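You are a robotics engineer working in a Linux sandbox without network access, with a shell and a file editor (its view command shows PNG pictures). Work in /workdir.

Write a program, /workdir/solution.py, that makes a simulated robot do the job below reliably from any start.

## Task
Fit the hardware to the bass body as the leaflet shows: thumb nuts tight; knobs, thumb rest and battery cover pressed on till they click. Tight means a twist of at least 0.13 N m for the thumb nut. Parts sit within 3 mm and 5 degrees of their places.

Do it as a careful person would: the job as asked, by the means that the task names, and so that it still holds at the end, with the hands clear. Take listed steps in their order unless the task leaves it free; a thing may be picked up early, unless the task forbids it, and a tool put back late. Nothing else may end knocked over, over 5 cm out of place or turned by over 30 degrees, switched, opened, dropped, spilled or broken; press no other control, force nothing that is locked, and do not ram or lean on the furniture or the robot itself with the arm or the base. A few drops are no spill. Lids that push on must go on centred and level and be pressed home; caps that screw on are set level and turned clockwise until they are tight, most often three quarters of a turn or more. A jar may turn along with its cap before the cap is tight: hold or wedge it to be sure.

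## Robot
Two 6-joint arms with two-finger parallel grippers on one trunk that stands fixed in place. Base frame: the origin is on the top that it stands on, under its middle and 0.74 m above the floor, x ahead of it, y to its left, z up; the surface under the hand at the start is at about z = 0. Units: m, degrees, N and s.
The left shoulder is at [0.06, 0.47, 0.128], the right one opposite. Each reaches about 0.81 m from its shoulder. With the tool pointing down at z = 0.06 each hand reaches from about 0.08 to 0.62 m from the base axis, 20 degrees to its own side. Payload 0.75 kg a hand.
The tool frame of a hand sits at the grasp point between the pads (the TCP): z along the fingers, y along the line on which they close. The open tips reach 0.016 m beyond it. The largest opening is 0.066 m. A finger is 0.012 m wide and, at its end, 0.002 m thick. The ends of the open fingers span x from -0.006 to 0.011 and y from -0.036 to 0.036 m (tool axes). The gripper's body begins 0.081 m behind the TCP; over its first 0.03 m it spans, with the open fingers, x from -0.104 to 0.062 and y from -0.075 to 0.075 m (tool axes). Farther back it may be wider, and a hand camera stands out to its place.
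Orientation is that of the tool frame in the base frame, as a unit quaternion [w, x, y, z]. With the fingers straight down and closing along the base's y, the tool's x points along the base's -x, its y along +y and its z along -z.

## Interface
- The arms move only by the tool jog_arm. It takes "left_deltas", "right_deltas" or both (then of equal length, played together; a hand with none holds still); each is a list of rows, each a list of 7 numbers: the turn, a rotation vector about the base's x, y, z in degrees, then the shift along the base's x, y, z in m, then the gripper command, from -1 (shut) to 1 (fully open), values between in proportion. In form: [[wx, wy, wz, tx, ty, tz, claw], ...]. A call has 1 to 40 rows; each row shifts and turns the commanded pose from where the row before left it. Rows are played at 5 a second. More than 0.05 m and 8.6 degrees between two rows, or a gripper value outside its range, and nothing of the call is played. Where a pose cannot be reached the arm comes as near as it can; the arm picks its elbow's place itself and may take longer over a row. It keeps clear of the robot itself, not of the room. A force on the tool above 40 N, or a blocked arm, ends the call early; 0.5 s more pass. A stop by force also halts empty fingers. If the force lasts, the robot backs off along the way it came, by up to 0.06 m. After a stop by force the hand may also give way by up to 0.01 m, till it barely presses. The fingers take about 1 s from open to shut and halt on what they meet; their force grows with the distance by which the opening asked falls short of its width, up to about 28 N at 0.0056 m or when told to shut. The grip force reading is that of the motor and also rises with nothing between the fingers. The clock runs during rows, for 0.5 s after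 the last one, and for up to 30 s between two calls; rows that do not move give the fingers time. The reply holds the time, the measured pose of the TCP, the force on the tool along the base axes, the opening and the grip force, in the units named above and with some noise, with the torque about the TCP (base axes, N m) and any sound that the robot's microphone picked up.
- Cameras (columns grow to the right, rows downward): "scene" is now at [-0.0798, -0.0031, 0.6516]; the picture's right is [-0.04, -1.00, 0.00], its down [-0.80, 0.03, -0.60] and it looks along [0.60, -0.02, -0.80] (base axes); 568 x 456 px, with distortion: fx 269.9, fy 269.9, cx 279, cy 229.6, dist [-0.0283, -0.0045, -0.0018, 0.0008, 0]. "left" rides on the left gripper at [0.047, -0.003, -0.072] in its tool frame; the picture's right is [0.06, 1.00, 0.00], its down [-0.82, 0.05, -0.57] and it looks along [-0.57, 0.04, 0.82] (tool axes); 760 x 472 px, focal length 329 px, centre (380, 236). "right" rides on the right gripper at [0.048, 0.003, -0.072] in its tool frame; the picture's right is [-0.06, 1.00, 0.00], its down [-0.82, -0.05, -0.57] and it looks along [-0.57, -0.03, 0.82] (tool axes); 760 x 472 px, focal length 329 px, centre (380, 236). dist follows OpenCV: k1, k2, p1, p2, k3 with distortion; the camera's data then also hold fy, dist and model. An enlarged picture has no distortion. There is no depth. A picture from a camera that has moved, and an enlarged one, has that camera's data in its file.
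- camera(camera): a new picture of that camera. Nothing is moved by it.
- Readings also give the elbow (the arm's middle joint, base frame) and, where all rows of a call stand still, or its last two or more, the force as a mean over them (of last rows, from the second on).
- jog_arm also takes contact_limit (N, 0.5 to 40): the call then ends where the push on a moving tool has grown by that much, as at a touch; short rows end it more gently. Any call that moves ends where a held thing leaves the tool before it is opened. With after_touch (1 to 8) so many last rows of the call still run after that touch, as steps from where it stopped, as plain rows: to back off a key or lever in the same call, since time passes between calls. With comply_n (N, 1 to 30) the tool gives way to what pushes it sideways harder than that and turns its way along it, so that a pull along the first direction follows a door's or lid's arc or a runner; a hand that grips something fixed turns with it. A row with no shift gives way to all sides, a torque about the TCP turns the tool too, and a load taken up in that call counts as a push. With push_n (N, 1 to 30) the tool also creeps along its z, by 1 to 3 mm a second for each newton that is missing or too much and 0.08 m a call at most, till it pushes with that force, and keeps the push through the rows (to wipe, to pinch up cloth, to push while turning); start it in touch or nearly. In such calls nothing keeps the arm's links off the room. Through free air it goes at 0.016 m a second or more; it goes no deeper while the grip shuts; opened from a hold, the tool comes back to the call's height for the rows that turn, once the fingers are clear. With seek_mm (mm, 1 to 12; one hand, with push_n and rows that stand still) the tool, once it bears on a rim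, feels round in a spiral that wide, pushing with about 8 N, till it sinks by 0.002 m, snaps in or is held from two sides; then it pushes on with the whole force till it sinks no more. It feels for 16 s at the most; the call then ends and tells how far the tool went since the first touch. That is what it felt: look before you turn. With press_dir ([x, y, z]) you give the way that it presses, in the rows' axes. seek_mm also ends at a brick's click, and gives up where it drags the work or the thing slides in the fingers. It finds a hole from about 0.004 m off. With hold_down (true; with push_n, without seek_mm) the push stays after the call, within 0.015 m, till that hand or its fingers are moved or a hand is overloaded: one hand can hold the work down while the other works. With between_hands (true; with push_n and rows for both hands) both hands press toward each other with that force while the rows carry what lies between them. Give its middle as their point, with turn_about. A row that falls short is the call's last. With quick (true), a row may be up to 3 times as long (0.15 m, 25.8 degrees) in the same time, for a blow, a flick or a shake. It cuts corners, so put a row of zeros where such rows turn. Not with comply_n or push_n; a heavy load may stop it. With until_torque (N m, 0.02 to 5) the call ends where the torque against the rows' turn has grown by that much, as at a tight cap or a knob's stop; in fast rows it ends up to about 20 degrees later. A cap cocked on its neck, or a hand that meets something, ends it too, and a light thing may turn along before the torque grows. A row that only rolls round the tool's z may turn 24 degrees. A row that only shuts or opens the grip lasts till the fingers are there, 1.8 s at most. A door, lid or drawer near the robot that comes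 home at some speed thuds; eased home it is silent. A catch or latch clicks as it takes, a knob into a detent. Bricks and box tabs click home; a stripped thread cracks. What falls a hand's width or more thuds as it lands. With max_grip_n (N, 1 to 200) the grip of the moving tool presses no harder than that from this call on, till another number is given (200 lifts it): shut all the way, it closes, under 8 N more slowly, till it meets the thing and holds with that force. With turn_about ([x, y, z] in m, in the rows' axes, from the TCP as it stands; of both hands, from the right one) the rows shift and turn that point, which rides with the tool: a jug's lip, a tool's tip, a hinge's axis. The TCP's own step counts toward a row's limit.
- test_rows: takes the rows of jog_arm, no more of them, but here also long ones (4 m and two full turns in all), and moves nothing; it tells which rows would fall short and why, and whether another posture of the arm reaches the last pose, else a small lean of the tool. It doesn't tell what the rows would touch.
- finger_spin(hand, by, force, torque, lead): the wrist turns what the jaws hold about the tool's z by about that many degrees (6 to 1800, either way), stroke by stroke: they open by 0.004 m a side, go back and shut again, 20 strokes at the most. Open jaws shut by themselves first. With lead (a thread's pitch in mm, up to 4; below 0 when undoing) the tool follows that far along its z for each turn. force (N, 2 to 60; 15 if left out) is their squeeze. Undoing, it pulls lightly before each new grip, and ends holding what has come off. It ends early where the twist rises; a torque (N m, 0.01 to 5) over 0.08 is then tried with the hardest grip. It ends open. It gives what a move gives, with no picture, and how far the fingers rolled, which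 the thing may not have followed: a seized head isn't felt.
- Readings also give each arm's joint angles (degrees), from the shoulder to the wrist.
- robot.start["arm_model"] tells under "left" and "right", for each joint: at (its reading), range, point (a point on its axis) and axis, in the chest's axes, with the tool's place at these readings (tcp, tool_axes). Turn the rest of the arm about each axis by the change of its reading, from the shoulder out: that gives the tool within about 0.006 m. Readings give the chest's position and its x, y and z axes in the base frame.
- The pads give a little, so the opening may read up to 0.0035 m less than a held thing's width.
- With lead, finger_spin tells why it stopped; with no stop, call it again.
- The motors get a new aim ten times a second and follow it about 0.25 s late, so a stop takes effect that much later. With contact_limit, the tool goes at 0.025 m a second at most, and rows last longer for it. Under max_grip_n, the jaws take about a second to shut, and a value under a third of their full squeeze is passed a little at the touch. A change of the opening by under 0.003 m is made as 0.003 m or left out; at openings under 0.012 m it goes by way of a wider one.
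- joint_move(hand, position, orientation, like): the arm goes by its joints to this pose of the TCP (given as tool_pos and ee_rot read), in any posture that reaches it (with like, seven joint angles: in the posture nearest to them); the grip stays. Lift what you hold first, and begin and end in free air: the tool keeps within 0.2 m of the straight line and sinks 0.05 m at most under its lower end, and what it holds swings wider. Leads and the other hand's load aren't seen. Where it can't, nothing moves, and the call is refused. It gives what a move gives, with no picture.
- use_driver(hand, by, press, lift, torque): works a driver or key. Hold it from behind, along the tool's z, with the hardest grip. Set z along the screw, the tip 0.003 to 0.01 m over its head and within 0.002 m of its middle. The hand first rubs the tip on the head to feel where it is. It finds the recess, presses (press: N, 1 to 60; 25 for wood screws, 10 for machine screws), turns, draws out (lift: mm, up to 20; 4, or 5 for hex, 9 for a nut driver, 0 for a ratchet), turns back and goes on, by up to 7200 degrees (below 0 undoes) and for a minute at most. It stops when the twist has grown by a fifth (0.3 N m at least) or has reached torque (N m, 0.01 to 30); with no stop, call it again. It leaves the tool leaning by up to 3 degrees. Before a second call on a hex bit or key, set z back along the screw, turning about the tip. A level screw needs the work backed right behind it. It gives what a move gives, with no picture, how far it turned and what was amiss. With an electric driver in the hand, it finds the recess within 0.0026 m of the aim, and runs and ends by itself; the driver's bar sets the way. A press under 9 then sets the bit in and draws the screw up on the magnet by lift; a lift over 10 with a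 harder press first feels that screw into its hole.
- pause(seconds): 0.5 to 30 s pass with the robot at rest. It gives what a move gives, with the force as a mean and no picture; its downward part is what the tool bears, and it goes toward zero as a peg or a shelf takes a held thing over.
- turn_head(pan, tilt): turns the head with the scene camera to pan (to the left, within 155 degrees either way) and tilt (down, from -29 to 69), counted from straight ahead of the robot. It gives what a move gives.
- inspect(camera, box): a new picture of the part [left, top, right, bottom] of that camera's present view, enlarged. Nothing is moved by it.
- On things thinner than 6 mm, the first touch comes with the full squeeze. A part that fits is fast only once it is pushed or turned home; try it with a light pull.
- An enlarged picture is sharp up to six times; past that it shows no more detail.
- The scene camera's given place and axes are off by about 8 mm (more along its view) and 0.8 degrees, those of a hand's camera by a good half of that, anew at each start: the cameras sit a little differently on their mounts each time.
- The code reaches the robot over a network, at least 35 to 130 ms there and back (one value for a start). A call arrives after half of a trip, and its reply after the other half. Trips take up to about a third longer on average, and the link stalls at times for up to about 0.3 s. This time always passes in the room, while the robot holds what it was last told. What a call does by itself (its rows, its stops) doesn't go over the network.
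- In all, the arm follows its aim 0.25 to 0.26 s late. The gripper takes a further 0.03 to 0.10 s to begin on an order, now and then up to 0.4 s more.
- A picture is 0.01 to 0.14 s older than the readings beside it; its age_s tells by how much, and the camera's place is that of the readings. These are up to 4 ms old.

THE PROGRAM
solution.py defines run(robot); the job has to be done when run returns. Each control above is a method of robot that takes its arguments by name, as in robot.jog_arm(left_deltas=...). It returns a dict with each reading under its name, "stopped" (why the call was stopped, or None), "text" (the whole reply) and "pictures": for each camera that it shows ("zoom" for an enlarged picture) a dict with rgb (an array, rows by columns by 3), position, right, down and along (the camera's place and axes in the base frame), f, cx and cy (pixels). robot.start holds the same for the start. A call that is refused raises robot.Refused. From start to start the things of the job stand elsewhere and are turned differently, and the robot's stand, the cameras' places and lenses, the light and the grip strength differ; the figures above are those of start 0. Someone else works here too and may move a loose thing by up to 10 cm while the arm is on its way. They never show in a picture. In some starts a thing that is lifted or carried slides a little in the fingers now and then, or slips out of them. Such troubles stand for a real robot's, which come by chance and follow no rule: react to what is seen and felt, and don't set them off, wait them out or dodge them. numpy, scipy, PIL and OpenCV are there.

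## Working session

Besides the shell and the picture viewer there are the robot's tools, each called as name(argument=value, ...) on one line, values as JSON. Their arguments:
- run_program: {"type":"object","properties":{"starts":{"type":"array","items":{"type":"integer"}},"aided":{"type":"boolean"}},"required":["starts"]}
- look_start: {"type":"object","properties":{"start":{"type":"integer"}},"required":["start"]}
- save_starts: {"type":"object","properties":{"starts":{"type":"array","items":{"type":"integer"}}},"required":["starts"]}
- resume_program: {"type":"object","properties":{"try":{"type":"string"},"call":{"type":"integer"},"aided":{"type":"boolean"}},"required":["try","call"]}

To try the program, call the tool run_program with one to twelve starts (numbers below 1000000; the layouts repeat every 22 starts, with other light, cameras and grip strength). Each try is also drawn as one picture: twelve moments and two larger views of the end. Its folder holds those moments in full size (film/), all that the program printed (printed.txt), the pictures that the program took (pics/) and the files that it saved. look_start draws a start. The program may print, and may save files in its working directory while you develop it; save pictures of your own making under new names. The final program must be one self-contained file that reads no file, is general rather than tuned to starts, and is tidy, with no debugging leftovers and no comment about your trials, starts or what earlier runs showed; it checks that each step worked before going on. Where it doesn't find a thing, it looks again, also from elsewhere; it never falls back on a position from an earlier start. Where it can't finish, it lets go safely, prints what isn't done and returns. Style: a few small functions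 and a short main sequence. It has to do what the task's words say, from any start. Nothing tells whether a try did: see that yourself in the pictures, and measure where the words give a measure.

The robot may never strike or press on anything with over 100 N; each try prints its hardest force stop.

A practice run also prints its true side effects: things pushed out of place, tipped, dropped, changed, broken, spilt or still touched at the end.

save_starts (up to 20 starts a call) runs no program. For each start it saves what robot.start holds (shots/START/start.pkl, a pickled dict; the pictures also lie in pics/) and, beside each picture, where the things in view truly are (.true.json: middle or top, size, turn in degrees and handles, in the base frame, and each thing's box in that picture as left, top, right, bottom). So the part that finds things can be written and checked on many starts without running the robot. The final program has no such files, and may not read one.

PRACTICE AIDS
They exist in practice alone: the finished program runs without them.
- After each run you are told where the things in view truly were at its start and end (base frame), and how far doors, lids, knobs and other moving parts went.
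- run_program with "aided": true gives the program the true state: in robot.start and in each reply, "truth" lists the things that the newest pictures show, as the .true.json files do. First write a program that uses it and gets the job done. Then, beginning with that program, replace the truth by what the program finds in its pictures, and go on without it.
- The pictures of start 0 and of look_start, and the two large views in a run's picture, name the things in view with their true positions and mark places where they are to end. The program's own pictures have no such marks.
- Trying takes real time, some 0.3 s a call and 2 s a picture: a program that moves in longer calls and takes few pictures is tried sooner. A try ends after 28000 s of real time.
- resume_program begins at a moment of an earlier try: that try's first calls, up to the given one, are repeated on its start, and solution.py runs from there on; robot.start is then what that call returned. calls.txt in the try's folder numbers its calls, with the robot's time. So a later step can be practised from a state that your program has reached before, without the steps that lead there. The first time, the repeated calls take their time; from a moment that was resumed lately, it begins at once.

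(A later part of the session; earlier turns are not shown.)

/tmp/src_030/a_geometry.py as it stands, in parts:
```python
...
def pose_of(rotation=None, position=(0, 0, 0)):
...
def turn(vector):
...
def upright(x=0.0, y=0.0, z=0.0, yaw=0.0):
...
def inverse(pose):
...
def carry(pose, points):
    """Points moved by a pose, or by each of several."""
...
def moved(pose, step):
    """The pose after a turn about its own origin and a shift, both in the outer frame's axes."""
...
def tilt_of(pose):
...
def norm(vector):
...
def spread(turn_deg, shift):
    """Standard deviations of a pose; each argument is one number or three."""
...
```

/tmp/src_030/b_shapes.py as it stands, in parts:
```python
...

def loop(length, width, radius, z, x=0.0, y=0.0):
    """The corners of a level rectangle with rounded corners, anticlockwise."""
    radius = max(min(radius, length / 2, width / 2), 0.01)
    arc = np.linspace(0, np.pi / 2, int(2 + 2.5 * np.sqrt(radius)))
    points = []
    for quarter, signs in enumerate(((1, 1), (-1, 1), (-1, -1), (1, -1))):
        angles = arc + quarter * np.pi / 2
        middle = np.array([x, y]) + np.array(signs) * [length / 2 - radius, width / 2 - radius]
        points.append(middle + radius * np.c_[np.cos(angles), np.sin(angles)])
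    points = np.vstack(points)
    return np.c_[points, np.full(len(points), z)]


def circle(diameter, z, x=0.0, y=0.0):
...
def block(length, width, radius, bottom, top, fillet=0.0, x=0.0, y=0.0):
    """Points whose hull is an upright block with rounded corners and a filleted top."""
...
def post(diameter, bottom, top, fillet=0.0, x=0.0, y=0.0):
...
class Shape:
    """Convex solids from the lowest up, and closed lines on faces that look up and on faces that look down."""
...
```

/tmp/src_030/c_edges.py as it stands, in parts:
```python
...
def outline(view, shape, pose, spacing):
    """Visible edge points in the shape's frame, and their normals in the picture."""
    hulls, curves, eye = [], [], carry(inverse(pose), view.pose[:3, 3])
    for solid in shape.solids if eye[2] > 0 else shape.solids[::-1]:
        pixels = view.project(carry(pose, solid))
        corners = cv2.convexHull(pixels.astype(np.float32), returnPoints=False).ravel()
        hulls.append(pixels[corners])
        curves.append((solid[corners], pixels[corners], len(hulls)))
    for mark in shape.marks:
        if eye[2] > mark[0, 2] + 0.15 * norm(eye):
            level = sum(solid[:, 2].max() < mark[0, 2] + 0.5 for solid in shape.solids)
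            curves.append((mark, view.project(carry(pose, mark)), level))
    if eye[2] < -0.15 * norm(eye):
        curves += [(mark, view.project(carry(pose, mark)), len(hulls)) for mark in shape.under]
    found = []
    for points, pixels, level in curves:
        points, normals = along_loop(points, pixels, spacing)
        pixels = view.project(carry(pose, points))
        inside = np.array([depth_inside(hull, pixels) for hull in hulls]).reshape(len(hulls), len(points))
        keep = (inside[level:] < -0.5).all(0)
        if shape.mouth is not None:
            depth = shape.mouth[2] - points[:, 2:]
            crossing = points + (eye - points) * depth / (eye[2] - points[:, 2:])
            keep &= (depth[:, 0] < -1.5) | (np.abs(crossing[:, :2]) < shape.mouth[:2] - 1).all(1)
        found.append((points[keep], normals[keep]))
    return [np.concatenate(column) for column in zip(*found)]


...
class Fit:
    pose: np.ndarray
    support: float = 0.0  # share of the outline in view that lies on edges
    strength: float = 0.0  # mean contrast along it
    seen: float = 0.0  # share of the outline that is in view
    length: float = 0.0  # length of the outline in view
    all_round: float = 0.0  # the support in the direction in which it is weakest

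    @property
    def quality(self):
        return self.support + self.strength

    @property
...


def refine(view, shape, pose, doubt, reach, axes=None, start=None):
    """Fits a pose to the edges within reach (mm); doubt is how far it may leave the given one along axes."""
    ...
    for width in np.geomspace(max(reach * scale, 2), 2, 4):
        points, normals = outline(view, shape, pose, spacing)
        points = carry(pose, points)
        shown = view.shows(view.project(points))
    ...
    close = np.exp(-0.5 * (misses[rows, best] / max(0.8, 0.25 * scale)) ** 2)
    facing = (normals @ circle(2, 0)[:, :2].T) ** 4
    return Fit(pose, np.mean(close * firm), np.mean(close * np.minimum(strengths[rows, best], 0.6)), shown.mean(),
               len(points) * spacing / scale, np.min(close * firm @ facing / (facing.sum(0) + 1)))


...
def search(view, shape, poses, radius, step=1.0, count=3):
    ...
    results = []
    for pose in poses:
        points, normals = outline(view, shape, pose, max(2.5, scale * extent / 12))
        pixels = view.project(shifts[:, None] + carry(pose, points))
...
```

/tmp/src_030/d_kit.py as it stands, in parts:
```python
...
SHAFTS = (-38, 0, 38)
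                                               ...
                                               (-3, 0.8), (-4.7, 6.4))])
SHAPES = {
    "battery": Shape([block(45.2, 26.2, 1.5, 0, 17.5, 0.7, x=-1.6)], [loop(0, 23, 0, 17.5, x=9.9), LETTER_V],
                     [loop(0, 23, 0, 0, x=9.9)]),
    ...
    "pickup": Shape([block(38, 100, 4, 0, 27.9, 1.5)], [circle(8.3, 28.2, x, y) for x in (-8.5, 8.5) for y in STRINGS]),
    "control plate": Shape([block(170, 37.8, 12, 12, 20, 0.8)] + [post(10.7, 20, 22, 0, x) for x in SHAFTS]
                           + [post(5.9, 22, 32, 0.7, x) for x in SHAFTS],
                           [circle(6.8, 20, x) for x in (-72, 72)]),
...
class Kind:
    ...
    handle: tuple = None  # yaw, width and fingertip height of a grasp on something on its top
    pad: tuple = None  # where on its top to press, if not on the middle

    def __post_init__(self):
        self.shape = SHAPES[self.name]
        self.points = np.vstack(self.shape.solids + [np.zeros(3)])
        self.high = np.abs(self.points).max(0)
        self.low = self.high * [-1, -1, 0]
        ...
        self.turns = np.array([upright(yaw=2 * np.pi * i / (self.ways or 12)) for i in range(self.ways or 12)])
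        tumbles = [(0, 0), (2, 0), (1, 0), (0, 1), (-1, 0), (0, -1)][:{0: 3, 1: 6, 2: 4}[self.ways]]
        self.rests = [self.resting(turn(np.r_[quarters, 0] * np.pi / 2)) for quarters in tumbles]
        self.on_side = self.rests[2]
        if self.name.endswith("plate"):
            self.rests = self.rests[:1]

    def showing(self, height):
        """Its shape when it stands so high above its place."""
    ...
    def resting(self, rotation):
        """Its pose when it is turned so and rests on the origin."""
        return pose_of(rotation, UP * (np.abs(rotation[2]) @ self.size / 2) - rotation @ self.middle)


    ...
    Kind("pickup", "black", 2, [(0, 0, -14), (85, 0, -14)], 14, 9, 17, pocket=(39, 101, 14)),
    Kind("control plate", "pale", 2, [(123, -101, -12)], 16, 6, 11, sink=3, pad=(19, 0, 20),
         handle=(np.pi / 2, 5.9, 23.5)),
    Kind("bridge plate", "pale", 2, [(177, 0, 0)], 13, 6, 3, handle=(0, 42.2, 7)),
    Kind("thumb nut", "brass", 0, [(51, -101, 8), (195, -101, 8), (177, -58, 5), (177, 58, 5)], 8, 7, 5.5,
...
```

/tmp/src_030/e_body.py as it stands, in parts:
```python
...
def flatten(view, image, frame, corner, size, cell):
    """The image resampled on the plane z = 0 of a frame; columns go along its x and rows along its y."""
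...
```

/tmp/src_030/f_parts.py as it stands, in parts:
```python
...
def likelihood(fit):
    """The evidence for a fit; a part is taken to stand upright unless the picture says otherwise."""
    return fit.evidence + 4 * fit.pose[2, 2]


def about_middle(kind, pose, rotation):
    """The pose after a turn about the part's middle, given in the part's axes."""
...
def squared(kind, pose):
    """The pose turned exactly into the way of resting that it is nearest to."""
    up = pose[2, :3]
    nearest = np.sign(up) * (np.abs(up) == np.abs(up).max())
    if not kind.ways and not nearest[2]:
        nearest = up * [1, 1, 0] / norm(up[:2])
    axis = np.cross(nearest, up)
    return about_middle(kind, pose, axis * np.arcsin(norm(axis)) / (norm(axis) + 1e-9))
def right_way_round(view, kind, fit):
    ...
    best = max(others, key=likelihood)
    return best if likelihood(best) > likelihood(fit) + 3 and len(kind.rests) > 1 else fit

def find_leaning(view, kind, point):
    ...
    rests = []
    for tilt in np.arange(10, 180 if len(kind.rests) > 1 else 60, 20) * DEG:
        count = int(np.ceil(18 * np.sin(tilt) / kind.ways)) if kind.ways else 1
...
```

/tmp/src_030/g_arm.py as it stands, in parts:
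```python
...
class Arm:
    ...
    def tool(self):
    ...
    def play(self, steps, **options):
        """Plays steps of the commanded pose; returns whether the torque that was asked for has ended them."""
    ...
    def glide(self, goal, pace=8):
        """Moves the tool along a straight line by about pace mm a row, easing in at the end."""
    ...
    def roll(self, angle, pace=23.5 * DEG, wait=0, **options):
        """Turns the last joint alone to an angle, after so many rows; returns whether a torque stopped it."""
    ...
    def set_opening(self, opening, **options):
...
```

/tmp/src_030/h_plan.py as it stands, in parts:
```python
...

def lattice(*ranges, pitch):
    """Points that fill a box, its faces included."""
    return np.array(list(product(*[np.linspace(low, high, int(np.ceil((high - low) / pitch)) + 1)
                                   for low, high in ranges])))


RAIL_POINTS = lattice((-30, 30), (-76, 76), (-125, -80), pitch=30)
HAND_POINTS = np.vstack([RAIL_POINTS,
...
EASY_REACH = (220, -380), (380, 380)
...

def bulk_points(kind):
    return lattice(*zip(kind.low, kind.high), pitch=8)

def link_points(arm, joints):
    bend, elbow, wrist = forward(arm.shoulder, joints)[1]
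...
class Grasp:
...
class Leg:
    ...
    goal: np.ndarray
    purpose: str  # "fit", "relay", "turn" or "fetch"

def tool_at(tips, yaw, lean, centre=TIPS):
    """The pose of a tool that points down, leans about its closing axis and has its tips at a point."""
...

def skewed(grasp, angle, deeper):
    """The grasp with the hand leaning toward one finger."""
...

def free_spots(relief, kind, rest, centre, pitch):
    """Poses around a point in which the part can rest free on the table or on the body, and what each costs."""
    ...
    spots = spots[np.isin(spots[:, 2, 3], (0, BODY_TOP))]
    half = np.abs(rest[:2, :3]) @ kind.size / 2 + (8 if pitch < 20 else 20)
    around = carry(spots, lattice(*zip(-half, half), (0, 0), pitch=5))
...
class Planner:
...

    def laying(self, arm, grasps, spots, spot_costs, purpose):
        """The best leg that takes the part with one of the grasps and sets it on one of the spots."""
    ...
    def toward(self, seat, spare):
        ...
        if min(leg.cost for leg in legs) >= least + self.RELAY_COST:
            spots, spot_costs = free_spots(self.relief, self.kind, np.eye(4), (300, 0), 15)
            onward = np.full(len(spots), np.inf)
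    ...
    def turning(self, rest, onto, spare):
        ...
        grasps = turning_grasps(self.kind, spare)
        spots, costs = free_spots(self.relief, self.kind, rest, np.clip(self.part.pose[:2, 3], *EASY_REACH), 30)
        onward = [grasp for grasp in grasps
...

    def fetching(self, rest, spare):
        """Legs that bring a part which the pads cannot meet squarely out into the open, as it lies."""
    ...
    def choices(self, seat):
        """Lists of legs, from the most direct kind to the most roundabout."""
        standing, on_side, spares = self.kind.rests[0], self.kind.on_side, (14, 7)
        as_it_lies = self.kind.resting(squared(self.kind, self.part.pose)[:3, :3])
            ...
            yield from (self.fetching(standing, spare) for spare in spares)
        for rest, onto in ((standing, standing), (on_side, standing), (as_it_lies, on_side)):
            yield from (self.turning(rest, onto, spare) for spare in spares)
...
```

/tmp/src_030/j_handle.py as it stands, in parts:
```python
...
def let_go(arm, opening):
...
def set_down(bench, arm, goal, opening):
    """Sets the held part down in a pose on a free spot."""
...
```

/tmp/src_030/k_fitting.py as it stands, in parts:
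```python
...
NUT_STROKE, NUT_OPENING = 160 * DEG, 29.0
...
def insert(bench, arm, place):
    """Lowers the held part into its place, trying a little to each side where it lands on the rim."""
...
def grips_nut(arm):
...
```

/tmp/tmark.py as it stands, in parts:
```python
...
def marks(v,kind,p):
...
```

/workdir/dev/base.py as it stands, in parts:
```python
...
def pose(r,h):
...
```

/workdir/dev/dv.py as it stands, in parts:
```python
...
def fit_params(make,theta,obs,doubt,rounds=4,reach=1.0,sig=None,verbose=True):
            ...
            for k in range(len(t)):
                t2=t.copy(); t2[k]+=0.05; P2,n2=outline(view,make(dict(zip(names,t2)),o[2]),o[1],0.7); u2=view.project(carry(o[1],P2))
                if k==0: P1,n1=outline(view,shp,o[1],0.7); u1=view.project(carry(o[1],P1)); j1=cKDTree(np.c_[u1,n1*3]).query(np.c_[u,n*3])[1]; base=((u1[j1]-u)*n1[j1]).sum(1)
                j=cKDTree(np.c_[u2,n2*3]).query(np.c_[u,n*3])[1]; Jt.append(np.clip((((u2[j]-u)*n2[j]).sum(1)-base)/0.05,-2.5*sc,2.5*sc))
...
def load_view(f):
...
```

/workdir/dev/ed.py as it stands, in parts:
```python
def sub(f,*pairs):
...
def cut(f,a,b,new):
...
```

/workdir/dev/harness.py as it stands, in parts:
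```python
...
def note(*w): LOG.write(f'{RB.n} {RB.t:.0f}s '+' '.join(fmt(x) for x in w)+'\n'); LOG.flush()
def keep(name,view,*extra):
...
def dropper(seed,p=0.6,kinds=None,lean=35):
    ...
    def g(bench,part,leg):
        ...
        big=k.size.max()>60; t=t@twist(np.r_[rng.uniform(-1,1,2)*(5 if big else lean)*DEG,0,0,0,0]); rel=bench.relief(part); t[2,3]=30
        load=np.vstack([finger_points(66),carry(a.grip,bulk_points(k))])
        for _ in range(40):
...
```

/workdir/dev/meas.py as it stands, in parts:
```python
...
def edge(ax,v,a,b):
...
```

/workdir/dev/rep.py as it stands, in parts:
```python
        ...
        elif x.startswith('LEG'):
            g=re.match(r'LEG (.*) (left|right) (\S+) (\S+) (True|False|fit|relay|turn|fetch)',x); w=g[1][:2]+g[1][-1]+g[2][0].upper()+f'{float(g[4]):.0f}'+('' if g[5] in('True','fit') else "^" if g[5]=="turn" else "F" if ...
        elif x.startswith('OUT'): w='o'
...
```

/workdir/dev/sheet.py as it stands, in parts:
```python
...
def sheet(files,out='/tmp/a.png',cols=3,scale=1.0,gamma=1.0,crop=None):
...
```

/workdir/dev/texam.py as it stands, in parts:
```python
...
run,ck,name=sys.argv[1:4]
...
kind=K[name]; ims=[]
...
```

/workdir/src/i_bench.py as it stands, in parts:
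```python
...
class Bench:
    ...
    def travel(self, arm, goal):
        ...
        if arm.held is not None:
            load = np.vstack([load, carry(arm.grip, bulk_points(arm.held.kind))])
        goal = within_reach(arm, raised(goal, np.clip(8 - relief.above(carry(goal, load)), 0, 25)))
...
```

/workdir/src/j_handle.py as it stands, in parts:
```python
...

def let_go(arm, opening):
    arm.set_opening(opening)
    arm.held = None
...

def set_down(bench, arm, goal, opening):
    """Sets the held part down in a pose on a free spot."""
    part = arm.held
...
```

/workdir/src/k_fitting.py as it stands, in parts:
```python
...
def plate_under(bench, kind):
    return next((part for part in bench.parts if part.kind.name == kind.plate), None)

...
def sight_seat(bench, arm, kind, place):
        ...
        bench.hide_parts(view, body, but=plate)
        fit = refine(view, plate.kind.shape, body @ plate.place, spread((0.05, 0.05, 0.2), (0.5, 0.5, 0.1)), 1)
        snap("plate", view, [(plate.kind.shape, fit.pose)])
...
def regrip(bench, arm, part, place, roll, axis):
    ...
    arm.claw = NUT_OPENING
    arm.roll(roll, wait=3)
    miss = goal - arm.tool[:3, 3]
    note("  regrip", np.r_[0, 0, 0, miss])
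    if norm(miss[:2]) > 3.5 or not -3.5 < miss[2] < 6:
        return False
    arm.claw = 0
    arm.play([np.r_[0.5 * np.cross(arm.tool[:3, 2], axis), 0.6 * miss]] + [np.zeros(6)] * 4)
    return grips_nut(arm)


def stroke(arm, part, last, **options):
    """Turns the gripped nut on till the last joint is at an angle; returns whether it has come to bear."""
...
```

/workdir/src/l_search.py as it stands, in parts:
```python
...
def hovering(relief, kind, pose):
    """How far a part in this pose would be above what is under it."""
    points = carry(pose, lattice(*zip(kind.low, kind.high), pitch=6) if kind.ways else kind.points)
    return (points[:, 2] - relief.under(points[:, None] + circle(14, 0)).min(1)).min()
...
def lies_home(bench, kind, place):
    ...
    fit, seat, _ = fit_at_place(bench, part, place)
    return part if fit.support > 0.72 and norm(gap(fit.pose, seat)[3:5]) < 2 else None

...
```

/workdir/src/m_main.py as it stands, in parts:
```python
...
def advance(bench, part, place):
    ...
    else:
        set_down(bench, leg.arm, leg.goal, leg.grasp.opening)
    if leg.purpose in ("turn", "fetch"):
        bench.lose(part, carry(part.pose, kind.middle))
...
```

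```bash
cd /workdir/dev; python3 - <<'P'
from ed import *
sub('c_edges.py',
'''    """Visible edge points in the shape's frame, and their normals in the picture."""''',
'''    """Visible edge points in the shape's frame, their normals in the picture, and which of them lie on marks."""''',
'''    for points, pixels, level in curves:
        points, normals = along_loop''','''    for index, (points, pixels, level) in enumerate(curves):
        points, normals = along_loop''',
'''found.append((points[keep], normals[keep]))''','''found.append((points[keep], normals[keep], np.full(keep.sum(), index >= len(hulls))))''',
'''    all_round: float = 0.0  # the support in the direction in which it is weakest
''','''    all_round: float = 0.0  # the support in the direction in which it is weakest
    face: float = 0.0  # above 0 if the marks that should be in view are there, below 0 if they are missing
''',
'''        points, normals = outline(view, shape, pose, spacing)
''','''        points, normals, marked = outline(view, shape, pose, spacing)
''',
'''    facing = (normals @ circle(2, 0)[:, :2].T) ** 4
    return Fit(pose, np.mean(close * firm), np.mean(close * np.minimum(strengths[rows, best], 0.6)), shown.mean(),
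               len(points) * spacing / scale, np.min(close * firm @ facing / (facing.sum(0) + 1)))''',
'''    facing, on_edge = (normals @ circle(2, 0)[:, :2].T) ** 4, close * firm
    return Fit(pose, on_edge.mean(), np.mean(close * np.minimum(strengths[rows, best], 0.6)), shown.mean(),
               len(points) * spacing / scale, np.min(on_edge @ facing / (facing.sum(0) + 1)),
               np.sum(on_edge[marked[shown]] - 0.55) * spacing / scale)''',
'''        points, normals = outline(view, shape, pose, max(2.5''','''        points, normals, _ = outline(view, shape, pose, max(2.5''')
sub('f_parts.py','return fit.evidence + 4 * fit.pose[2, 2]','return fit.evidence + 2 * fit.face + 4 * fit.pose[2, 2]',
' + 3 and len(kind.rests) > 1 else fit',' + 3 else fit',
'np.arange(10, 180 if len(kind.rests) > 1 else 60, 20)','np.arange(10, 180, 20)')
cut('f_parts.py','    up = pose[2, :3]\n    nearest','    axis = np.cross','''    up, ups = pose[2, :3], (kind.rests[:, None] @ kind.turns)[..., 2, :3].reshape(-1, 3)
    nearest = ups[np.argmax(ups @ up)]
''')
sub('d_kit.py','''    "control plate": Shape([block(170, 37.8, 12, 12, 20, 0.8)] + [post(10.7, 20, 22, 0, x) for x in SHAFTS]
                           + [post(5.9, 22, 32, 0.7, x) for x in SHAFTS],''',
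'''    "control plate": Shape([block(104, 24, 0.5, 0, 12), block(170, 37.8, 12, 12, 20, 0.8)]
                           + [post(10.7, 20, 22, 0, x) for x in SHAFTS] + [post(5.9, 22, 32, 0.7, x) for x in SHAFTS],''',
'''    pad: tuple = None  # where on its top to press, if not on the middle
''','''    pad: tuple = None  # where on its top to press, if not on the middle
    rolls: tuple = None  # of a plate: the angles about its length, in degrees, at which it can rest
    thickness: float = None  # of a plate
''',
'''        self.points = np.vstack(self.shape.solids + [np.zeros(3)])
''','''        self.points = np.vstack(self.shape.solids + [solid * [-1, -1, 1] for solid in self.shape.solids])
        self.bulk = np.vstack([lattice(*zip(solid.min(0), solid.max(0)), pitch=7) if self.ways else solid
                               for solid in self.shape.solids])
''',
'''        self.rests = [self.resting(turn(np.r_[quarters, 0] * np.pi / 2)) for quarters in tumbles]
        self.on_side = self.rests[2]
        if self.name.endswith("plate"):
            self.rests = self.rests[:1]
''','''        tumbles = np.outer(self.rolls, self.lengthwise) if self.rolls else np.insert(tumbles, 2, 0, axis=1)
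        self.rests = np.array([self.resting(turn(tumble * DEG)) for tumble in tumbles])
        self.standing, self.on_side = self.rests[:2]
''',
'''        tumbles = [(0, 0), (2, 0), (1, 0), (0, 1), (-1, 0), (0, -1)][:{0: 3, 1: 6, 2: 4}[self.ways]]''',
'''        self.lengthwise = np.eye(3)[self.size.argmax()]
        tumbles = [(0, 0), (90, 0), (180, 0), (0, 90), (-90, 0), (0, -90)][:{0: 3, 1: 6, 2: 4}[self.ways]]''',
'''        return pose_of(rotation, UP * (np.abs(rotation[2]) @ self.size / 2) - rotation @ self.middle)''',
'''        return pose_of(rotation, -np.r_[rotation[:2] @ self.middle, np.min(self.points @ rotation[2])])''',
'''sink=3, pad=(19, 0, 20),
         handle=(np.pi / 2, 5.9, 23.5)),''','''sink=3, pocket=(107, 28, 12), pad=(19, 0, 20),
         handle=(np.pi / 2, 5.9, 23.5), rolls=(0, 90, 61, 144), thickness=20),''',
'''handle=(0, 42.2, 7)),''','''handle=(0, 42.2, 7), rolls=(0, 90, 180), thickness=12),''')
sub('b_shapes.py','''def loop(length''','''def lattice(*ranges, pitch):
    """Points that fill a box, its faces included."""
    return np.array(list(product(*[np.linspace(low, high, int(np.ceil((high - low) / pitch)) + 1)
                                   for low, high in ranges])))


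def loop(length''')
cut('h_plan.py','def lattice','RAIL_POINTS =','')
cut('h_plan.py','def bulk_points','def link_points','')
sub('i_bench.py','bulk_points(arm.held.kind)','arm.held.kind.bulk')
sub('l_search.py','carry(pose, lattice(*zip(kind.low, kind.high), pitch=6) if kind.ways else kind.points)','carry(pose, kind.bulk)',
'if fit.support > 0.72 and norm','if fit.support > 0.72 and fit.face > -3 and norm')
sub('h_plan.py','''# "fit", "relay", "turn" or "fetch"''','''# "fit", "relay", "turn", "topple" or "fetch"''',
'''def skewed(grasp''','''def edge_grasps(kind, spare):
    """Grasps on the two faces of a plate that stands on its long edge."""
    top = carry(kind.on_side, (0, 0, kind.thickness / 2)) + (kind.size[:2].min() / 2 - 14) * UP
    yaw = np.arctan2(*kind.lengthwise[1::-1])
    return [Grasp(inverse(kind.on_side) @ tool_at(top + way * kind.lengthwise, yaw + flip, lean * DEG),
                  kind.thickness, kind.thickness + spare, abs(lean) / 10)
            for way in (19, -19) for flip in (0, np.pi) for lean in (0, 12, -12, 24, -24)]


def skewed(grasp''',
'''def free_spots(relief, kind, rest, centre, pitch):''','''def free_spots(relief, kind, rest, centre, pitch, margin):''',
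'''kind.size / 2 + (8 if pitch < 20 else 20)''','''kind.size / 2 + margin''',
'''np.eye(4), (300, 0), 15)''','''np.eye(4), (300, 0), 15, 8)''',
'''free_spots(self.relief, self.kind, rest, np.clip(self.part.pose[:2, 3], *EASY_REACH), 30)''','''self.open_spots(rest)''',
'''    def laying(self''','''    def open_spots(self, rest, margin=20):
        return free_spots(self.relief, self.kind, rest, np.clip(self.part.pose[:2, 3], *EASY_REACH), 30, margin)

    def laying(self''',
'''    def fetching(self''','''    def toppling(self, spare):
        """Legs that stand a fallen plate on its long edge, with room beside it to fall onto its foot."""
        spots, costs = self.open_spots(self.kind.standing, 30)
        spots = spots @ moved(self.kind.on_side, np.r_[0, 0, 0, 25 * self.kind.on_side[:3, 2]])
        return sum((self.laying(arm, edge_grasps(self.kind, spare), spots, costs, "topple") for arm in self.arms), [])

    def fetching(self''',
'''self.kind.rests[0], self.kind.on_side, (14, 7)''','''self.kind.standing, self.kind.on_side, (14, 7)''',
'''        for rest, onto in ((standing, standing), (on_side''','''        elif self.kind.rolls and tilt_of(self.part.pose) > 45 * DEG:
            yield from (self.toppling(spare) for spare in spares)
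        for rest, onto in ((standing, standing), (on_side''')
sub('j_handle.py','''def set_down(bench, arm, goal, opening):
    """Sets the held part down in a pose on a free spot."""''','''def set_down(bench, arm, goal, opening, topple=False):
    """Sets the held part down in a pose on a free spot; if asked, a finger then tips it over onto its foot."""''',
'''    let_go(arm, opening)
''','''    if topple:
        arm.set_opening(opening)
        arm.glide(moved(arm.tool, np.r_[0, 0, 0, 4 * UP - 40 * goal[:3, 2]]), 3)
    let_go(arm, opening)
''')
sub('m_main.py','leg.goal, leg.grasp.opening)','leg.goal, leg.grasp.opening, leg.purpose == "topple")',
'in ("turn", "fetch"):','in ("turn", "topple", "fetch"):')
sub('k_fitting.py','part.kind.name == kind.plate), None)','part.kind.name == kind.plate and part.place is not None), None)',
'refine(view, plate.kind.shape, body','refine(view, plate.kind.showing(0), body',
'''    arm.roll(roll, wait=3)
    miss = goal - arm.tool[:3, 3]
    note("  regrip", np.r_[0, 0, 0, miss])
    if norm(miss[:2]) > 3.5 or not -3.5 < miss[2] < 6:
        return False
    arm.claw = 0
    arm.play([np.r_[0.5 * np.cross(arm.tool[:3, 2], axis), 0.6 * miss]] + [np.zeros(6)] * 4)
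    return grips_nut(arm)
''','''    arm.roll(roll, wait=3)
    for _ in range(2):
        miss = goal - arm.tool[:3, 3]
        note("  regrip", np.r_[0, 0, 0, miss])
        near = norm(miss[:2]) < 3.5 and -3.5 < miss[2] < 6
        arm.claw = 0 if near else NUT_OPENING
        arm.play([np.r_[0.5 * np.cross(arm.tool[:3, 2], axis), 0.6 * miss]] + [np.zeros(6)] * 4)
        if near:
            return grips_nut(arm)
    return False
''')
P
sed -i 's/bulk_points(k)/k.bulk/g' harness.py; sed -i 's/P,n=outline(\([^;]*\));/P,n,_=outline(\1);/g; s/P2,n2=outline/P2,n2,_=outline/; s/P1,n1=outline/P1,n1,_=outline/' dv.py; sed -i 's/(True|False|fit|relay|turn|fetch)/(True|False|fit|relay|turn|fetch|topple)/; s/else "F" if/else "V" if g[5]=="topple" else "F" if/' rep.py; grep -n "outline" dv.py; python3 lint.py; cat tdrop.py texam.py; grep -n "rests" ../src/*.py
```

```text
13:    """crop around first item with outline dots"""
21:        P,n,_=outline(view,it[0],it[1],max(spacing/k,1)); u=view.project(carry(it[1],P)); ok=view.shows(u)
35:            sc=view.scale(o[1][:3,3]); P,n,_=outline(view,shp,o[1],3); Pw=carry(o[1],P); u=view.project(Pw); ok=view.shows(u); Pw,u,n=Pw[ok],u[ok],n[ok]
41:                t2=t.copy(); t2[k]+=0.05; P2,n2,_=outline(view,make(dict(zip(names,t2)),o[2]),o[1],0.7); u2=view.project(carry(o[1],P2))
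42:                if k==0: P1,n1,_=outline(view,shp,o[1],0.7); u1=view.project(carry(o[1],P1)); j1=cKDTree(np.c_[u1,n1*3]).query(np.c_[u,n*3])[1]; base=((u1[j1]-u)*n1[j1]).sum(1)
unused: ['misses', 'crease', 'shortfall', 'misses', 'would_scrape']
long: ['    starts = search(view, kind.shape, [u', '    flat = right_way_round(view, kind, r', '        self.call("joint_move", hand=sel', '        stopped = self.play([np.zeros(6)', '                    onward = np.minimum(', '    joints = arm.solve(np.array([moved(t', '    fits += [refine(view, kind.shape, vi', '        own += costs + relief.cramp(arm,']
# first-leg feasibility for parts dropped anywhere near where they lay or on their way
from dv import *
class R: pass
rb=R(); rb.start=pickle.load(open('/workdir/shots/0/start.pkl','rb'))
K={k.name:k for k in KINDS}; W=pickle.load(open('/tmp/worlds.pkl','rb')); rng=np.random.default_rng(int(sys.argv[1])); bad=0; N=int(sys.argv[2]); T0=time.time()
for it in range(N):
    s=list(W)[rng.integers(len(W))]; tb,lf,B,T=W[s]; b=Bench(rb); b.table,b.leaflet,b.body=tb,lf,B; b.parts=[Part(K[n],P) for n,P in T]
    steps=[(k,p) for k in KINDS for p in k.places]; i=rng.integers(len(steps))
    for j,(k,place) in enumerate(steps[:i+1]):
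        part=min([p for p in b.parts if p.kind is k and p.place is None],key=lambda p:norm(p.pose[:2,3]-(B@place)[:2,3]))
        if j<i: part.pose,part.place=B@place,place
    rel=b.relief(part); r=rng.integers(len(k.rests)); d=(B@place)[:2,3]-part.pose[:2,3]; mid=part.pose[:2,3]+rng.uniform(0,.8)**2*d
    for _ in range(999):
        P=upright(*(mid+rng.normal(0,35,2)),0,rng.uniform(0,7))@k.rests[r]; pts=carry(P,bulk_points(k)); u=rel.under(pts)
        if u.max()==u.min() and u.max() in (0,24,26,40) and rel.room(pts)>-12: break
    else: continue
    part.pose=raised(P,u.max()); l=Planner(rel,b.arms,part).next_leg(B@place)
    if l is None:
        bad+=1; m=carry(part.pose,k.middle); print(s,k.name,'rest',r,m.round(),'reach',round(min(norm(m[:2]-q) for q in SHOULDERS.values())),'room',round(rel.room(pts)),'near',rel.under(pts[:,None]+circle(20,0)).max(),flush=True)
print('bad',bad,'of',N,round(time.time()-T0),'s')
# re-fit saved close views: texam.py RUN ck kind calls...
from dv import *
run,ck,name=sys.argv[1:4]
b,_=pickle.load(open(f'/workdir/runs/{run}/ck_{ck}.pkl','rb')); K={k.name:k for k in KINDS}
for p in b.parts: p.kind=K[p.kind.name]
kind=K[name]; ims=[]
calls=sys.argv[4:] or [f.split('view_')[1][:4] for f in sorted(glob.glob(f'/workdir/runs/{run}/view_*_close.pkl')) if pickle.load(open(f,'rb'))[4][0]==[name]]
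for n in calls:
    f=glob.glob(f'/workdir/runs/{run}/view_{int(n):04d}_*')[0]; v,ex=load_view(f); old=ex[1][0]; mid=carry(old,kind.middle)
    b.parts=[p for p in b.parts if not(p.kind is kind and (norm(p.pose[:2,3]-mid[:2])<30 or len(kind.places)==1))]; rel=b.relief()
    if 'close' in f: v.hidden[:]=0; a=b.arms[1]; tool=v.pose@inverse(a.eye); v.hide(fingers(66)+knuckles(66),tool,0.4); uncluttered(b,v)
    fit=find_close_up(v,kind,np.r_[mid[:2],float(os.environ.get("LEV",40*(carry(old,kind.points)[:,2].min()>20)))]); h=hovering(rel,kind,fit.pose)
    ok=not(fit.support<0.6 or fit.all_round<0.42 or fit.seen<0.45 or abs(h)>10)
    if ok or len(calls)<13:
        ims.append(label(overlay(v,[(kind.shape,fit.pose)],size=260),f'{n} {ok}')); print(n,ok,np.round([fit.support,fit.all_round,fit.seen,fit.evidence,tilt_of(fit.pose)/DEG,h],2),np.round(carry(fit.pose,kind.middle)),[round(likelihood(refine(v,kind.shape,about_middle(kind,fit.pose,np.pi*a),spread(1,4),3.5))) for a in np.eye(3)])
sheet(ims,cols=6)
../src/d_kit.py:81:        self.rests = np.array([self.resting(turn(tumble * DEG)) for tumble in tumbles])
../src/d_kit.py:82:        self.standing, self.on_side = self.rests[:2]
../src/d_kit.py:91:        """Its pose when it is turned so and rests on the origin."""
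../src/f_parts.py:122:    """Fits of a part that rests anyhow near a point, the likeliest first."""
../src/f_parts.py:124:    for rest in kind.rests:
../src/f_parts.py:144:    up, ups = pose[2, :3], (kind.rests[:, None] @ kind.turns)[..., 2, :3].reshape(-1, 3)
../src/f_parts.py:160:    rests = []
../src/f_parts.py:163:        rests += [kind.resting(turn([0, tilt, 0]) @ turn([0, 0, 2 * np.pi * i / count / max(kind.ways, 1)]))
../src/f_parts.py:167:    starts = search(view, kind.shape, [upright(*point, yaw) @ rest for rest in rests for yaw in yaws], 7 * step, step, 60)
../src/f_parts.py:174:    """The fit of a part that rests or leans anyhow right at a point."""
```

```bash
cd /workdir/dev; sed -i 's/bulk_points(k)/k.bulk/g' tdrop.py tplan.py; cat > /tmp/tflip.py <<'P'
import sys; sys.path.insert(0,'/workdir/dev')
from dv import *
from multiprocessing import Pool
K={k.name:k for k in KINDS}
def job(f):
    try: v,ex=load_view(f)
    except Exception: return
    if len(ex[0])!=1 or ex[0][0] not in K: return
    kind=K[ex[0][0]]; p=ex[1][0]; a=refine(v,kind.shape,p,spread(1,3),1.5)
    if a.support<0.55: return
    o=[refine(v,kind.shape,about_middle(kind,a.pose,np.pi*ax),spread(1,4),3.5) for ax in np.eye(3)[:3 if kind.ways==1 else 1]]
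    return kind.name,f.split('runs/')[1].replace('start','').replace('view_','')[:-4],round(tilt_of(a.pose)/DEG),a.support,max(map(likelihood,o))-likelihood(a)
fs=[f for f in sorted(glob.glob('/workdir/runs/0*/view_*_part.pkl')+glob.glob('/workdir/runs/0*/view_*_close.pkl')) if int(f.split('view_')[1][:4])<1500 and f.split('runs/')[1][:3]>='027']
with Pool() as P: R=[r for r in P.map(job,fs,20) if r]
for n in K:
    r=sorted([x for x in R if x[0]==n],key=lambda x:-x[4])
    print(n,len(r),'med',np.median([x[4] for x in r]).round(),'\n    ',' '.join(f'{x[1]}/t{x[2]}/{x[3]:.2f}:{x[4]:.0f}' for i,x in enumerate(r) if (x[4]>-6 or i<2) and i<22))
P
python3 /tmp/tflip.py
```

```text
battery 86 med -32.0 
     027_27/0272_close/t118/0.63:126 030_37/0077_close/t1/0.73:35 030_46/0364_part/t0/0.72:31 028_33/0065_close/t1/0.77:27 030_46/0347_close/t1/0.73:23 028_33/0067_part/t1/0.78:21 030_46/0407_close/t0/0.79:20 030_46/0349_part/t1/0.74:20 030_46/0410_part/t0/0.75:18 027_27/0216_close/t27/0.56:17 027_27/0079_close/t0/0.68:17 030_37/0095_part/t1/0.73:13 030_37/0079_part/t0/0.73:10 030_46/0385_close/t44/0.80:8 027_27/0144_close/t90/0.89:7 030_46/0387_part/t44/0.82:3 027_27/0099_close/t180/0.71:3 027_27/0111_close/t90/0.90:2 027_27/0089_close/t82/0.91:2 028_37/0049_part/t0/0.79:1 030_23/0071_close/t70/0.70:1 028_38/0085_close/t90/0.70:1
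preamp 85 med -103.0 
     028_33/0195_close/t89/0.84:19 028_33/0238_part/t89/0.86:17 028_33/0198_part/t90/0.86:15 028_33/0235_close/t89/0.85:15 028_33/0158_part/t90/0.86:15 028_33/0277_close/t89/0.85:15 028_33/0280_part/t89/0.87:14 030_52/0194_part/t86/0.59:12 028_33/0320_part/t87/0.80:4 028_33/0156_close/t91/0.92:3 028_39/0167_close/t108/0.66:0 030_52/0190_close/t94/0.85:-0 028_39/0165_close/t88/0.72:-1 028_39/0173_close/t79/0.62:-2 030_52/0201_part/t91/0.87:-4
pickup 142 med -330.0 
     028_34/0873_close/t85/0.80:11 028_34/0943_close/t87/0.77:6 028_34/0875_part/t93/0.85:3 028_34/0770_close/t94/0.71:3 028_34/0476_close/t90/0.61:1 028_34/0952_part/t87/0.83:1 028_34/0959_part/t87/0.84:1 028_34/0889_part/t87/0.85:0 028_34/0752_close/t89/0.60:0 028_34/0882_part/t87/0.83:0 028_34/0838_close/t83/0.75:-0 028_34/0896_part/t87/0.85:-1 028_34/0548_close/t90/0.90:-1 028_34/0945_part/t87/0.84:-1 028_34/0656_close/t90/0.64:-2 028_34/0790_close/t84/0.55:-2 028_34/0840_close/t85/0.67:-2 028_34/0605_close/t87/0.63:-2 028_34/0516_close/t77/0.57:-2 028_34/0985_part/t86/0.85:-3 028_34/0428_close/t73/0.59:-4 028_34/0470_close/t89/0.62:-4
control plate 39 med -156.0 
     030_27/0259_close/t60/0.57:-94 030_46/0182_close/t14/0.56:-95
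bridge plate 97 med -352.0 
     028_33/0843_close/t7/0.57:-7 028_33/0742_part/t1/0.62:-73
thumb nut 120 med -113.0 
     028_37/0570_part/t1/0.62:98 028_38/0492_part/t1/0.75:91 028_38/0489_close/t1/0.75:88 028_37/0584_part/t0/0.76:87 028_37/0568_close/t1/0.71:81 028_37/0555_close/t91/0.64:-2
saddle 135 med -145.0 
     027_27/1119_part/t90/0.93:117 027_27/1105_part/t90/0.93:116 027_27/0913_part/t90/0.92:116 027_27/0998_part/t90/0.93:112 027_27/1028_part/t91/0.92:107 027_27/1073_part/t90/0.92:106 027_27/0948_part/t91/0.91:106 027_27/0965_part/t91/0.91:106 027_27/0931_part/t91/0.91:106 027_27/0983_part/t91/0.92:104 027_27/1014_part/t91/0.92:102 027_27/1044_part/t90/0.93:101 027_27/1059_part/t90/0.93:96 027_27/1090_part/t90/0.93:95 027_27/1149_part/t1/0.58:72 027_27/1135_part/t90/0.60:51 027_27/0895_part/t89/0.66:30 027_27/0881_part/t89/0.67:22 027_27/0868_part/t89/0.67:13 028_35/0943_close/t89/0.81:8 030_37/0794_close/t104/0.87:4 028_27/0764_close/t90/0.87:3
knob 87 med -20.0 
     028_35/1367_close/t180/0.75:22 028_35/1053_close/t179/0.75:21 028_35/1080_close/t179/0.75:20 028_35/1078_close/t179/0.77:19 028_35/1066_close/t179/0.76:16 028_35/1086_close/t180/0.76:16 028_35/1369_close/t179/0.77:16 028_35/1255_close/t179/0.75:16 028_35/1084_close/t179/0.81:11 028_35/1374_close/t90/0.75:-0 028_35/1098_close/t90/0.59:-1 028_35/1228_close/t73/0.74:-4 028_35/1376_close/t86/0.61:-5
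thumb rest 21 med -52.0 
     030_47/0069_part/t90/0.92:-3 030_47/0066_close/t91/0.81:-10
battery cover 28 med -50.0 
     027_35/0884_part/t0/0.88:-16 030_34/1213_part/t0/0.94:-25
```

```bash
cd /workdir/dev; cat > /tmp/t4.py <<'P'
from dv import *
kind=KINDS[0]; ims=[]
for f in ['030_start23/view_0047_part','030_start34/view_0062_part','030_start25/view_0084_part','030_start25/view_0082_close']:
    v,ex=load_view(f'/workdir/runs/{f}.pkl'); a=refine(v,kind.shape,ex[1][0],spread(1,3),1.5)
    c=0.06; corner=np.array([-26,-15.]); im,_=flatten(v,v.rgb,a.pose@upright(z=17.5),corner,(800,500),c); im=(255*(im/255.)**.6).astype(np.uint8)
    for x in range(-25,21,5): cv2.line(im,(int((x+26)/c),0),(int((x+26)/c),500),(0,120,255),1); cv2.putText(im,str(x),(int((x+26)/c),12),0,.4,(255,255,0))
    for y in range(-10,15,5): cv2.line(im,(0,int((y+15)/c)),(800,int((y+15)/c)),(0,120,255),1); cv2.putText(im,str(y),(0,int((y+15)/c)),0,.4,(255,255,0))
    for m in kind.shape.marks: cv2.polylines(im,[((m[:,:2]-corner)/c).astype(np.int32)],True,(0,255,0),1)
    ims.append(im)
sheet(ims,cols=2)
P
PYTHONPATH=. python3 /tmp/t4.py
```

```text
Traceback (most recent call last):
  File "/tmp/t4.py", line 1, in <module>
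    from dv import *
  File "/workdir/dev/dv.py", line 2, in <module>
    import build; S=build.load()
                    ~~~~~~~~~~^^
  File "/workdir/dev/build.py", line 7, in load
    for f in sorted(glob.glob('/workdir/src/*.py')): exec(compile(open(f).read(),f,'exec'),m.__dict__)
                                                     ~~~~^^^^^^^^^^^^^^^^^^^^^^^^^^^^^^^^^^^^^^^^^^^^^
  File "/workdir/src/a_geometry.py", line 9, in <module>
    import cv2
ModuleNotFoundError: No module named 'cv2'
```

View /tmp/a.png

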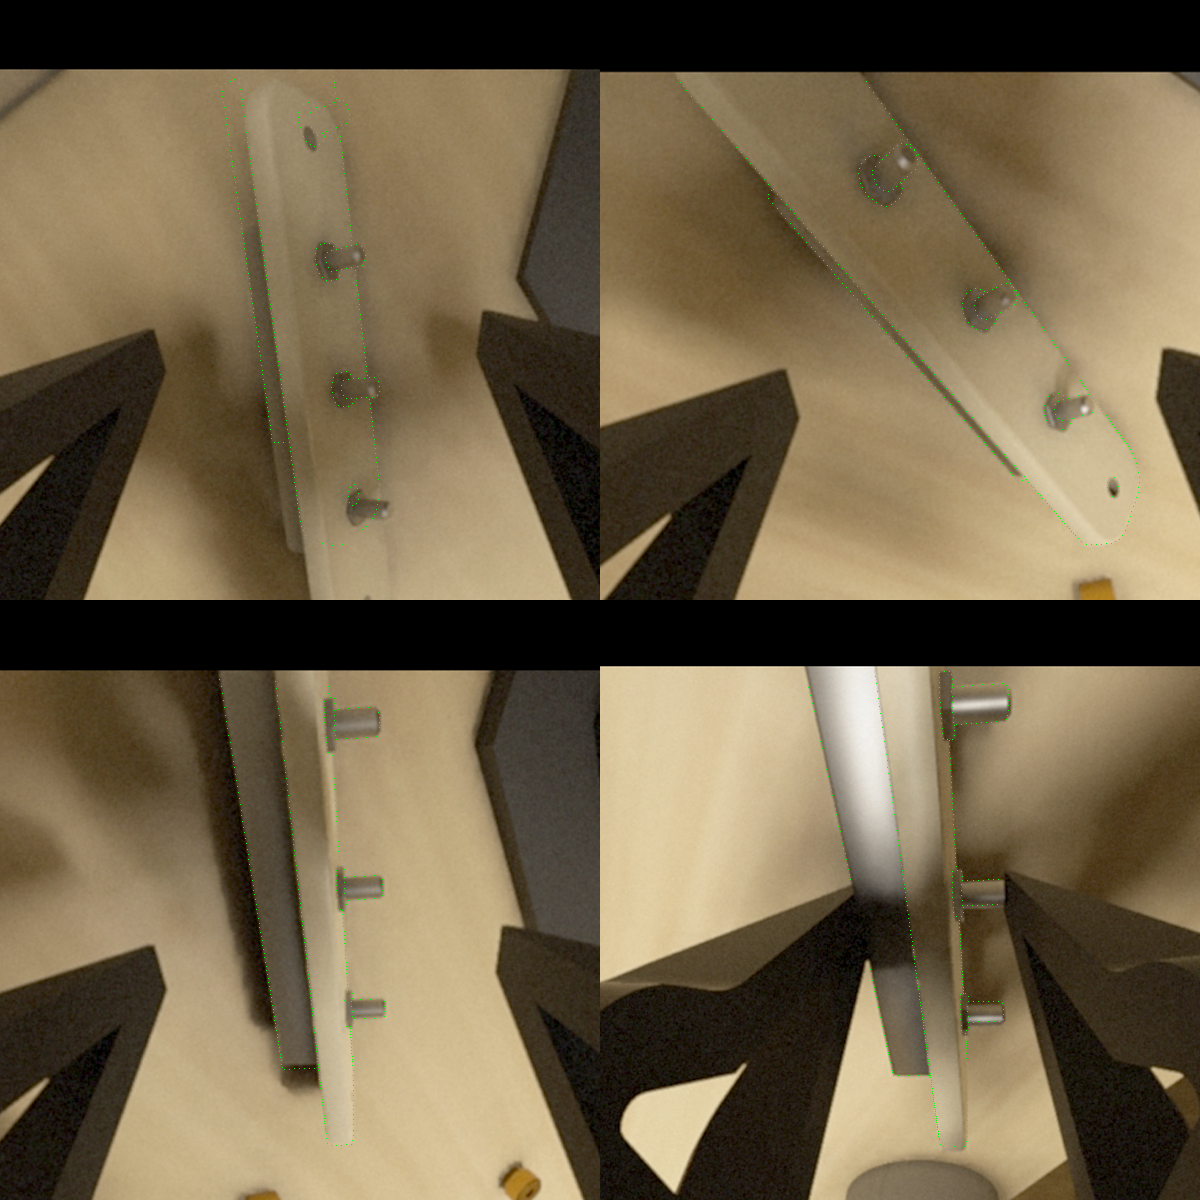

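```bash
cd /workdir/dev; cp /tmp/t4.py t4.py; python3 t4.py; rm t4.py
```

```text
(no output)
```

View /tmp/a.png

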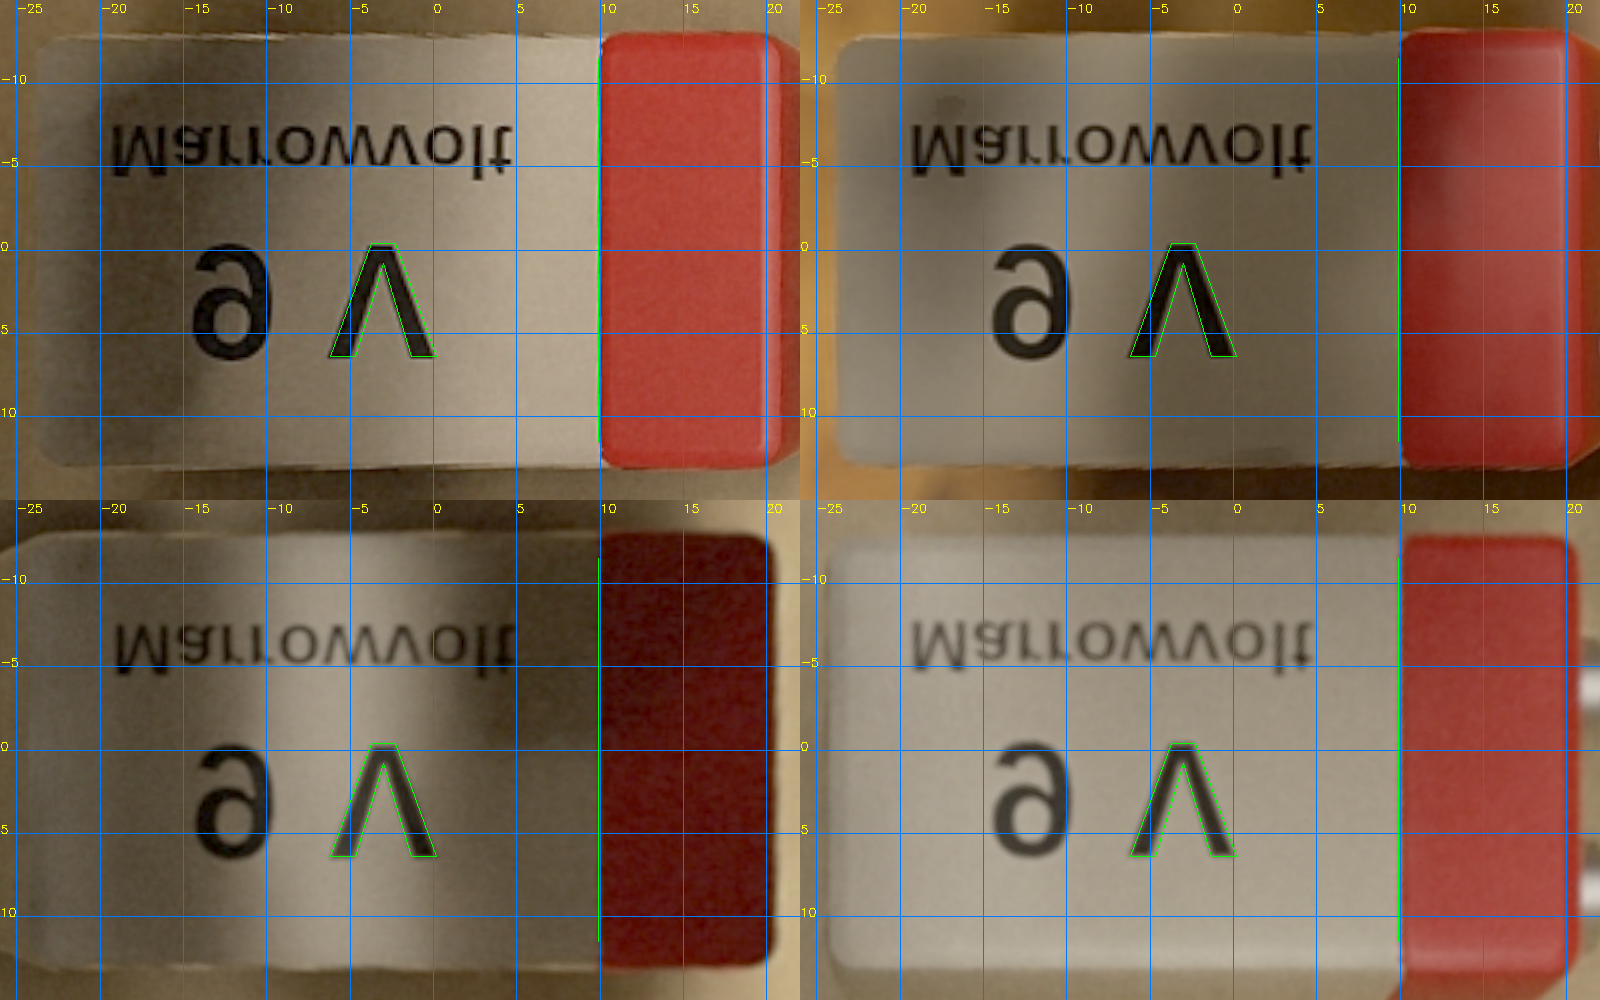

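```bash
cd /workdir/dev; python3 - <<'P'
from ed import *
sub('d_kit.py','''SHAPES = {''','''FIGURE_9 = [loop(4.7, 6.9, 2.3, 17.5, -12.1, 3.1), circle(2.3, 17.5, -12.2, 4.2)]
SHAPES = {''','LETTER_V],','LETTER_V] + FIGURE_9,')
P
python3 /tmp/tflip.py | head -2; time python3 texam.py 030_start27 4 "control plate" 259 261 303 287; cp /tmp/a.png /tmp/b.png; time LEV=0 python3 texam.py 030_start46 1 "control plate" 145 158 162 166; python3 -c "
import cv2,numpy as np
a,b=cv2.imread('/tmp/b.png'),cv2.imread('/tmp/a.png'); cv2.imwrite('/tmp/a.png',np.vstack([a,b]))"
```

```text
battery 85 med -62.0 
     027_27/0272_close/t118/0.63:153 030_37/0077_close/t1/0.66:74 028_33/0065_close/t1/0.69:69 030_46/0347_close/t1/0.66:67 030_46/0364_part/t0/0.66:64 030_46/0349_part/t0/0.66:62 030_46/0407_close/t0/0.71:59 028_33/0067_part/t1/0.69:59 030_46/0410_part/t0/0.68:54 030_37/0079_part/t0/0.66:47 030_37/0095_part/t1/0.68:38 027_27/0079_close/t0/0.62:37 030_46/0385_close/t44/0.72:34 030_46/0387_part/t44/0.77:16 027_27/0144_close/t90/0.89:7 027_27/0099_close/t180/0.71:3 027_27/0111_close/t90/0.90:2 027_27/0089_close/t82/0.91:2 030_23/0071_close/t70/0.70:1 028_38/0085_close/t90/0.70:1 028_35/0067_close/t90/0.78:-1 027_27/0288_close/t90/0.57:-2
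259 False [ 0.57  0.36  0.83 54.3  60.4  -3.11] [ 210. -549.   17.] [-46, -46, 45]
261 True [  0.69   0.52   0.85 150.57  60.3   -2.19] [ 228. -514.   18.] [-35, -35, 156]
303 False [  0.45   0.15   0.59 -27.72  90.11  37.11] [ 130. -254.   56.] [-69, -69, -25]
287 False [  0.    0.    0.   -0.    0.  -13.9] [351.  15.  56.] [-4, -4, 4]
145 False [  0.81   0.71   0.73 182.1   15.72 -10.5 ] [ 315. -218.   29.] [-49, -49, 192]
158 False [  0.81   0.71   0.78 197.77  15.72 -10.75] [ 315. -218.   29.] [-11, -11, 206]
162 False [  0.8    0.73   0.78 201.04  15.66 -10.76] [ 315. -218.   29.] [-14, -14, 207]
166 False [  0.81   0.71   0.76 193.19  15.68 -10.84] [ 315. -218.   29.] [-35, -35, 205]
real	1m47.512s
user	1m47.313s
sys	0m0.468s

real	1m13.519s
user	1m13.575s
sys	0m0.199s
```

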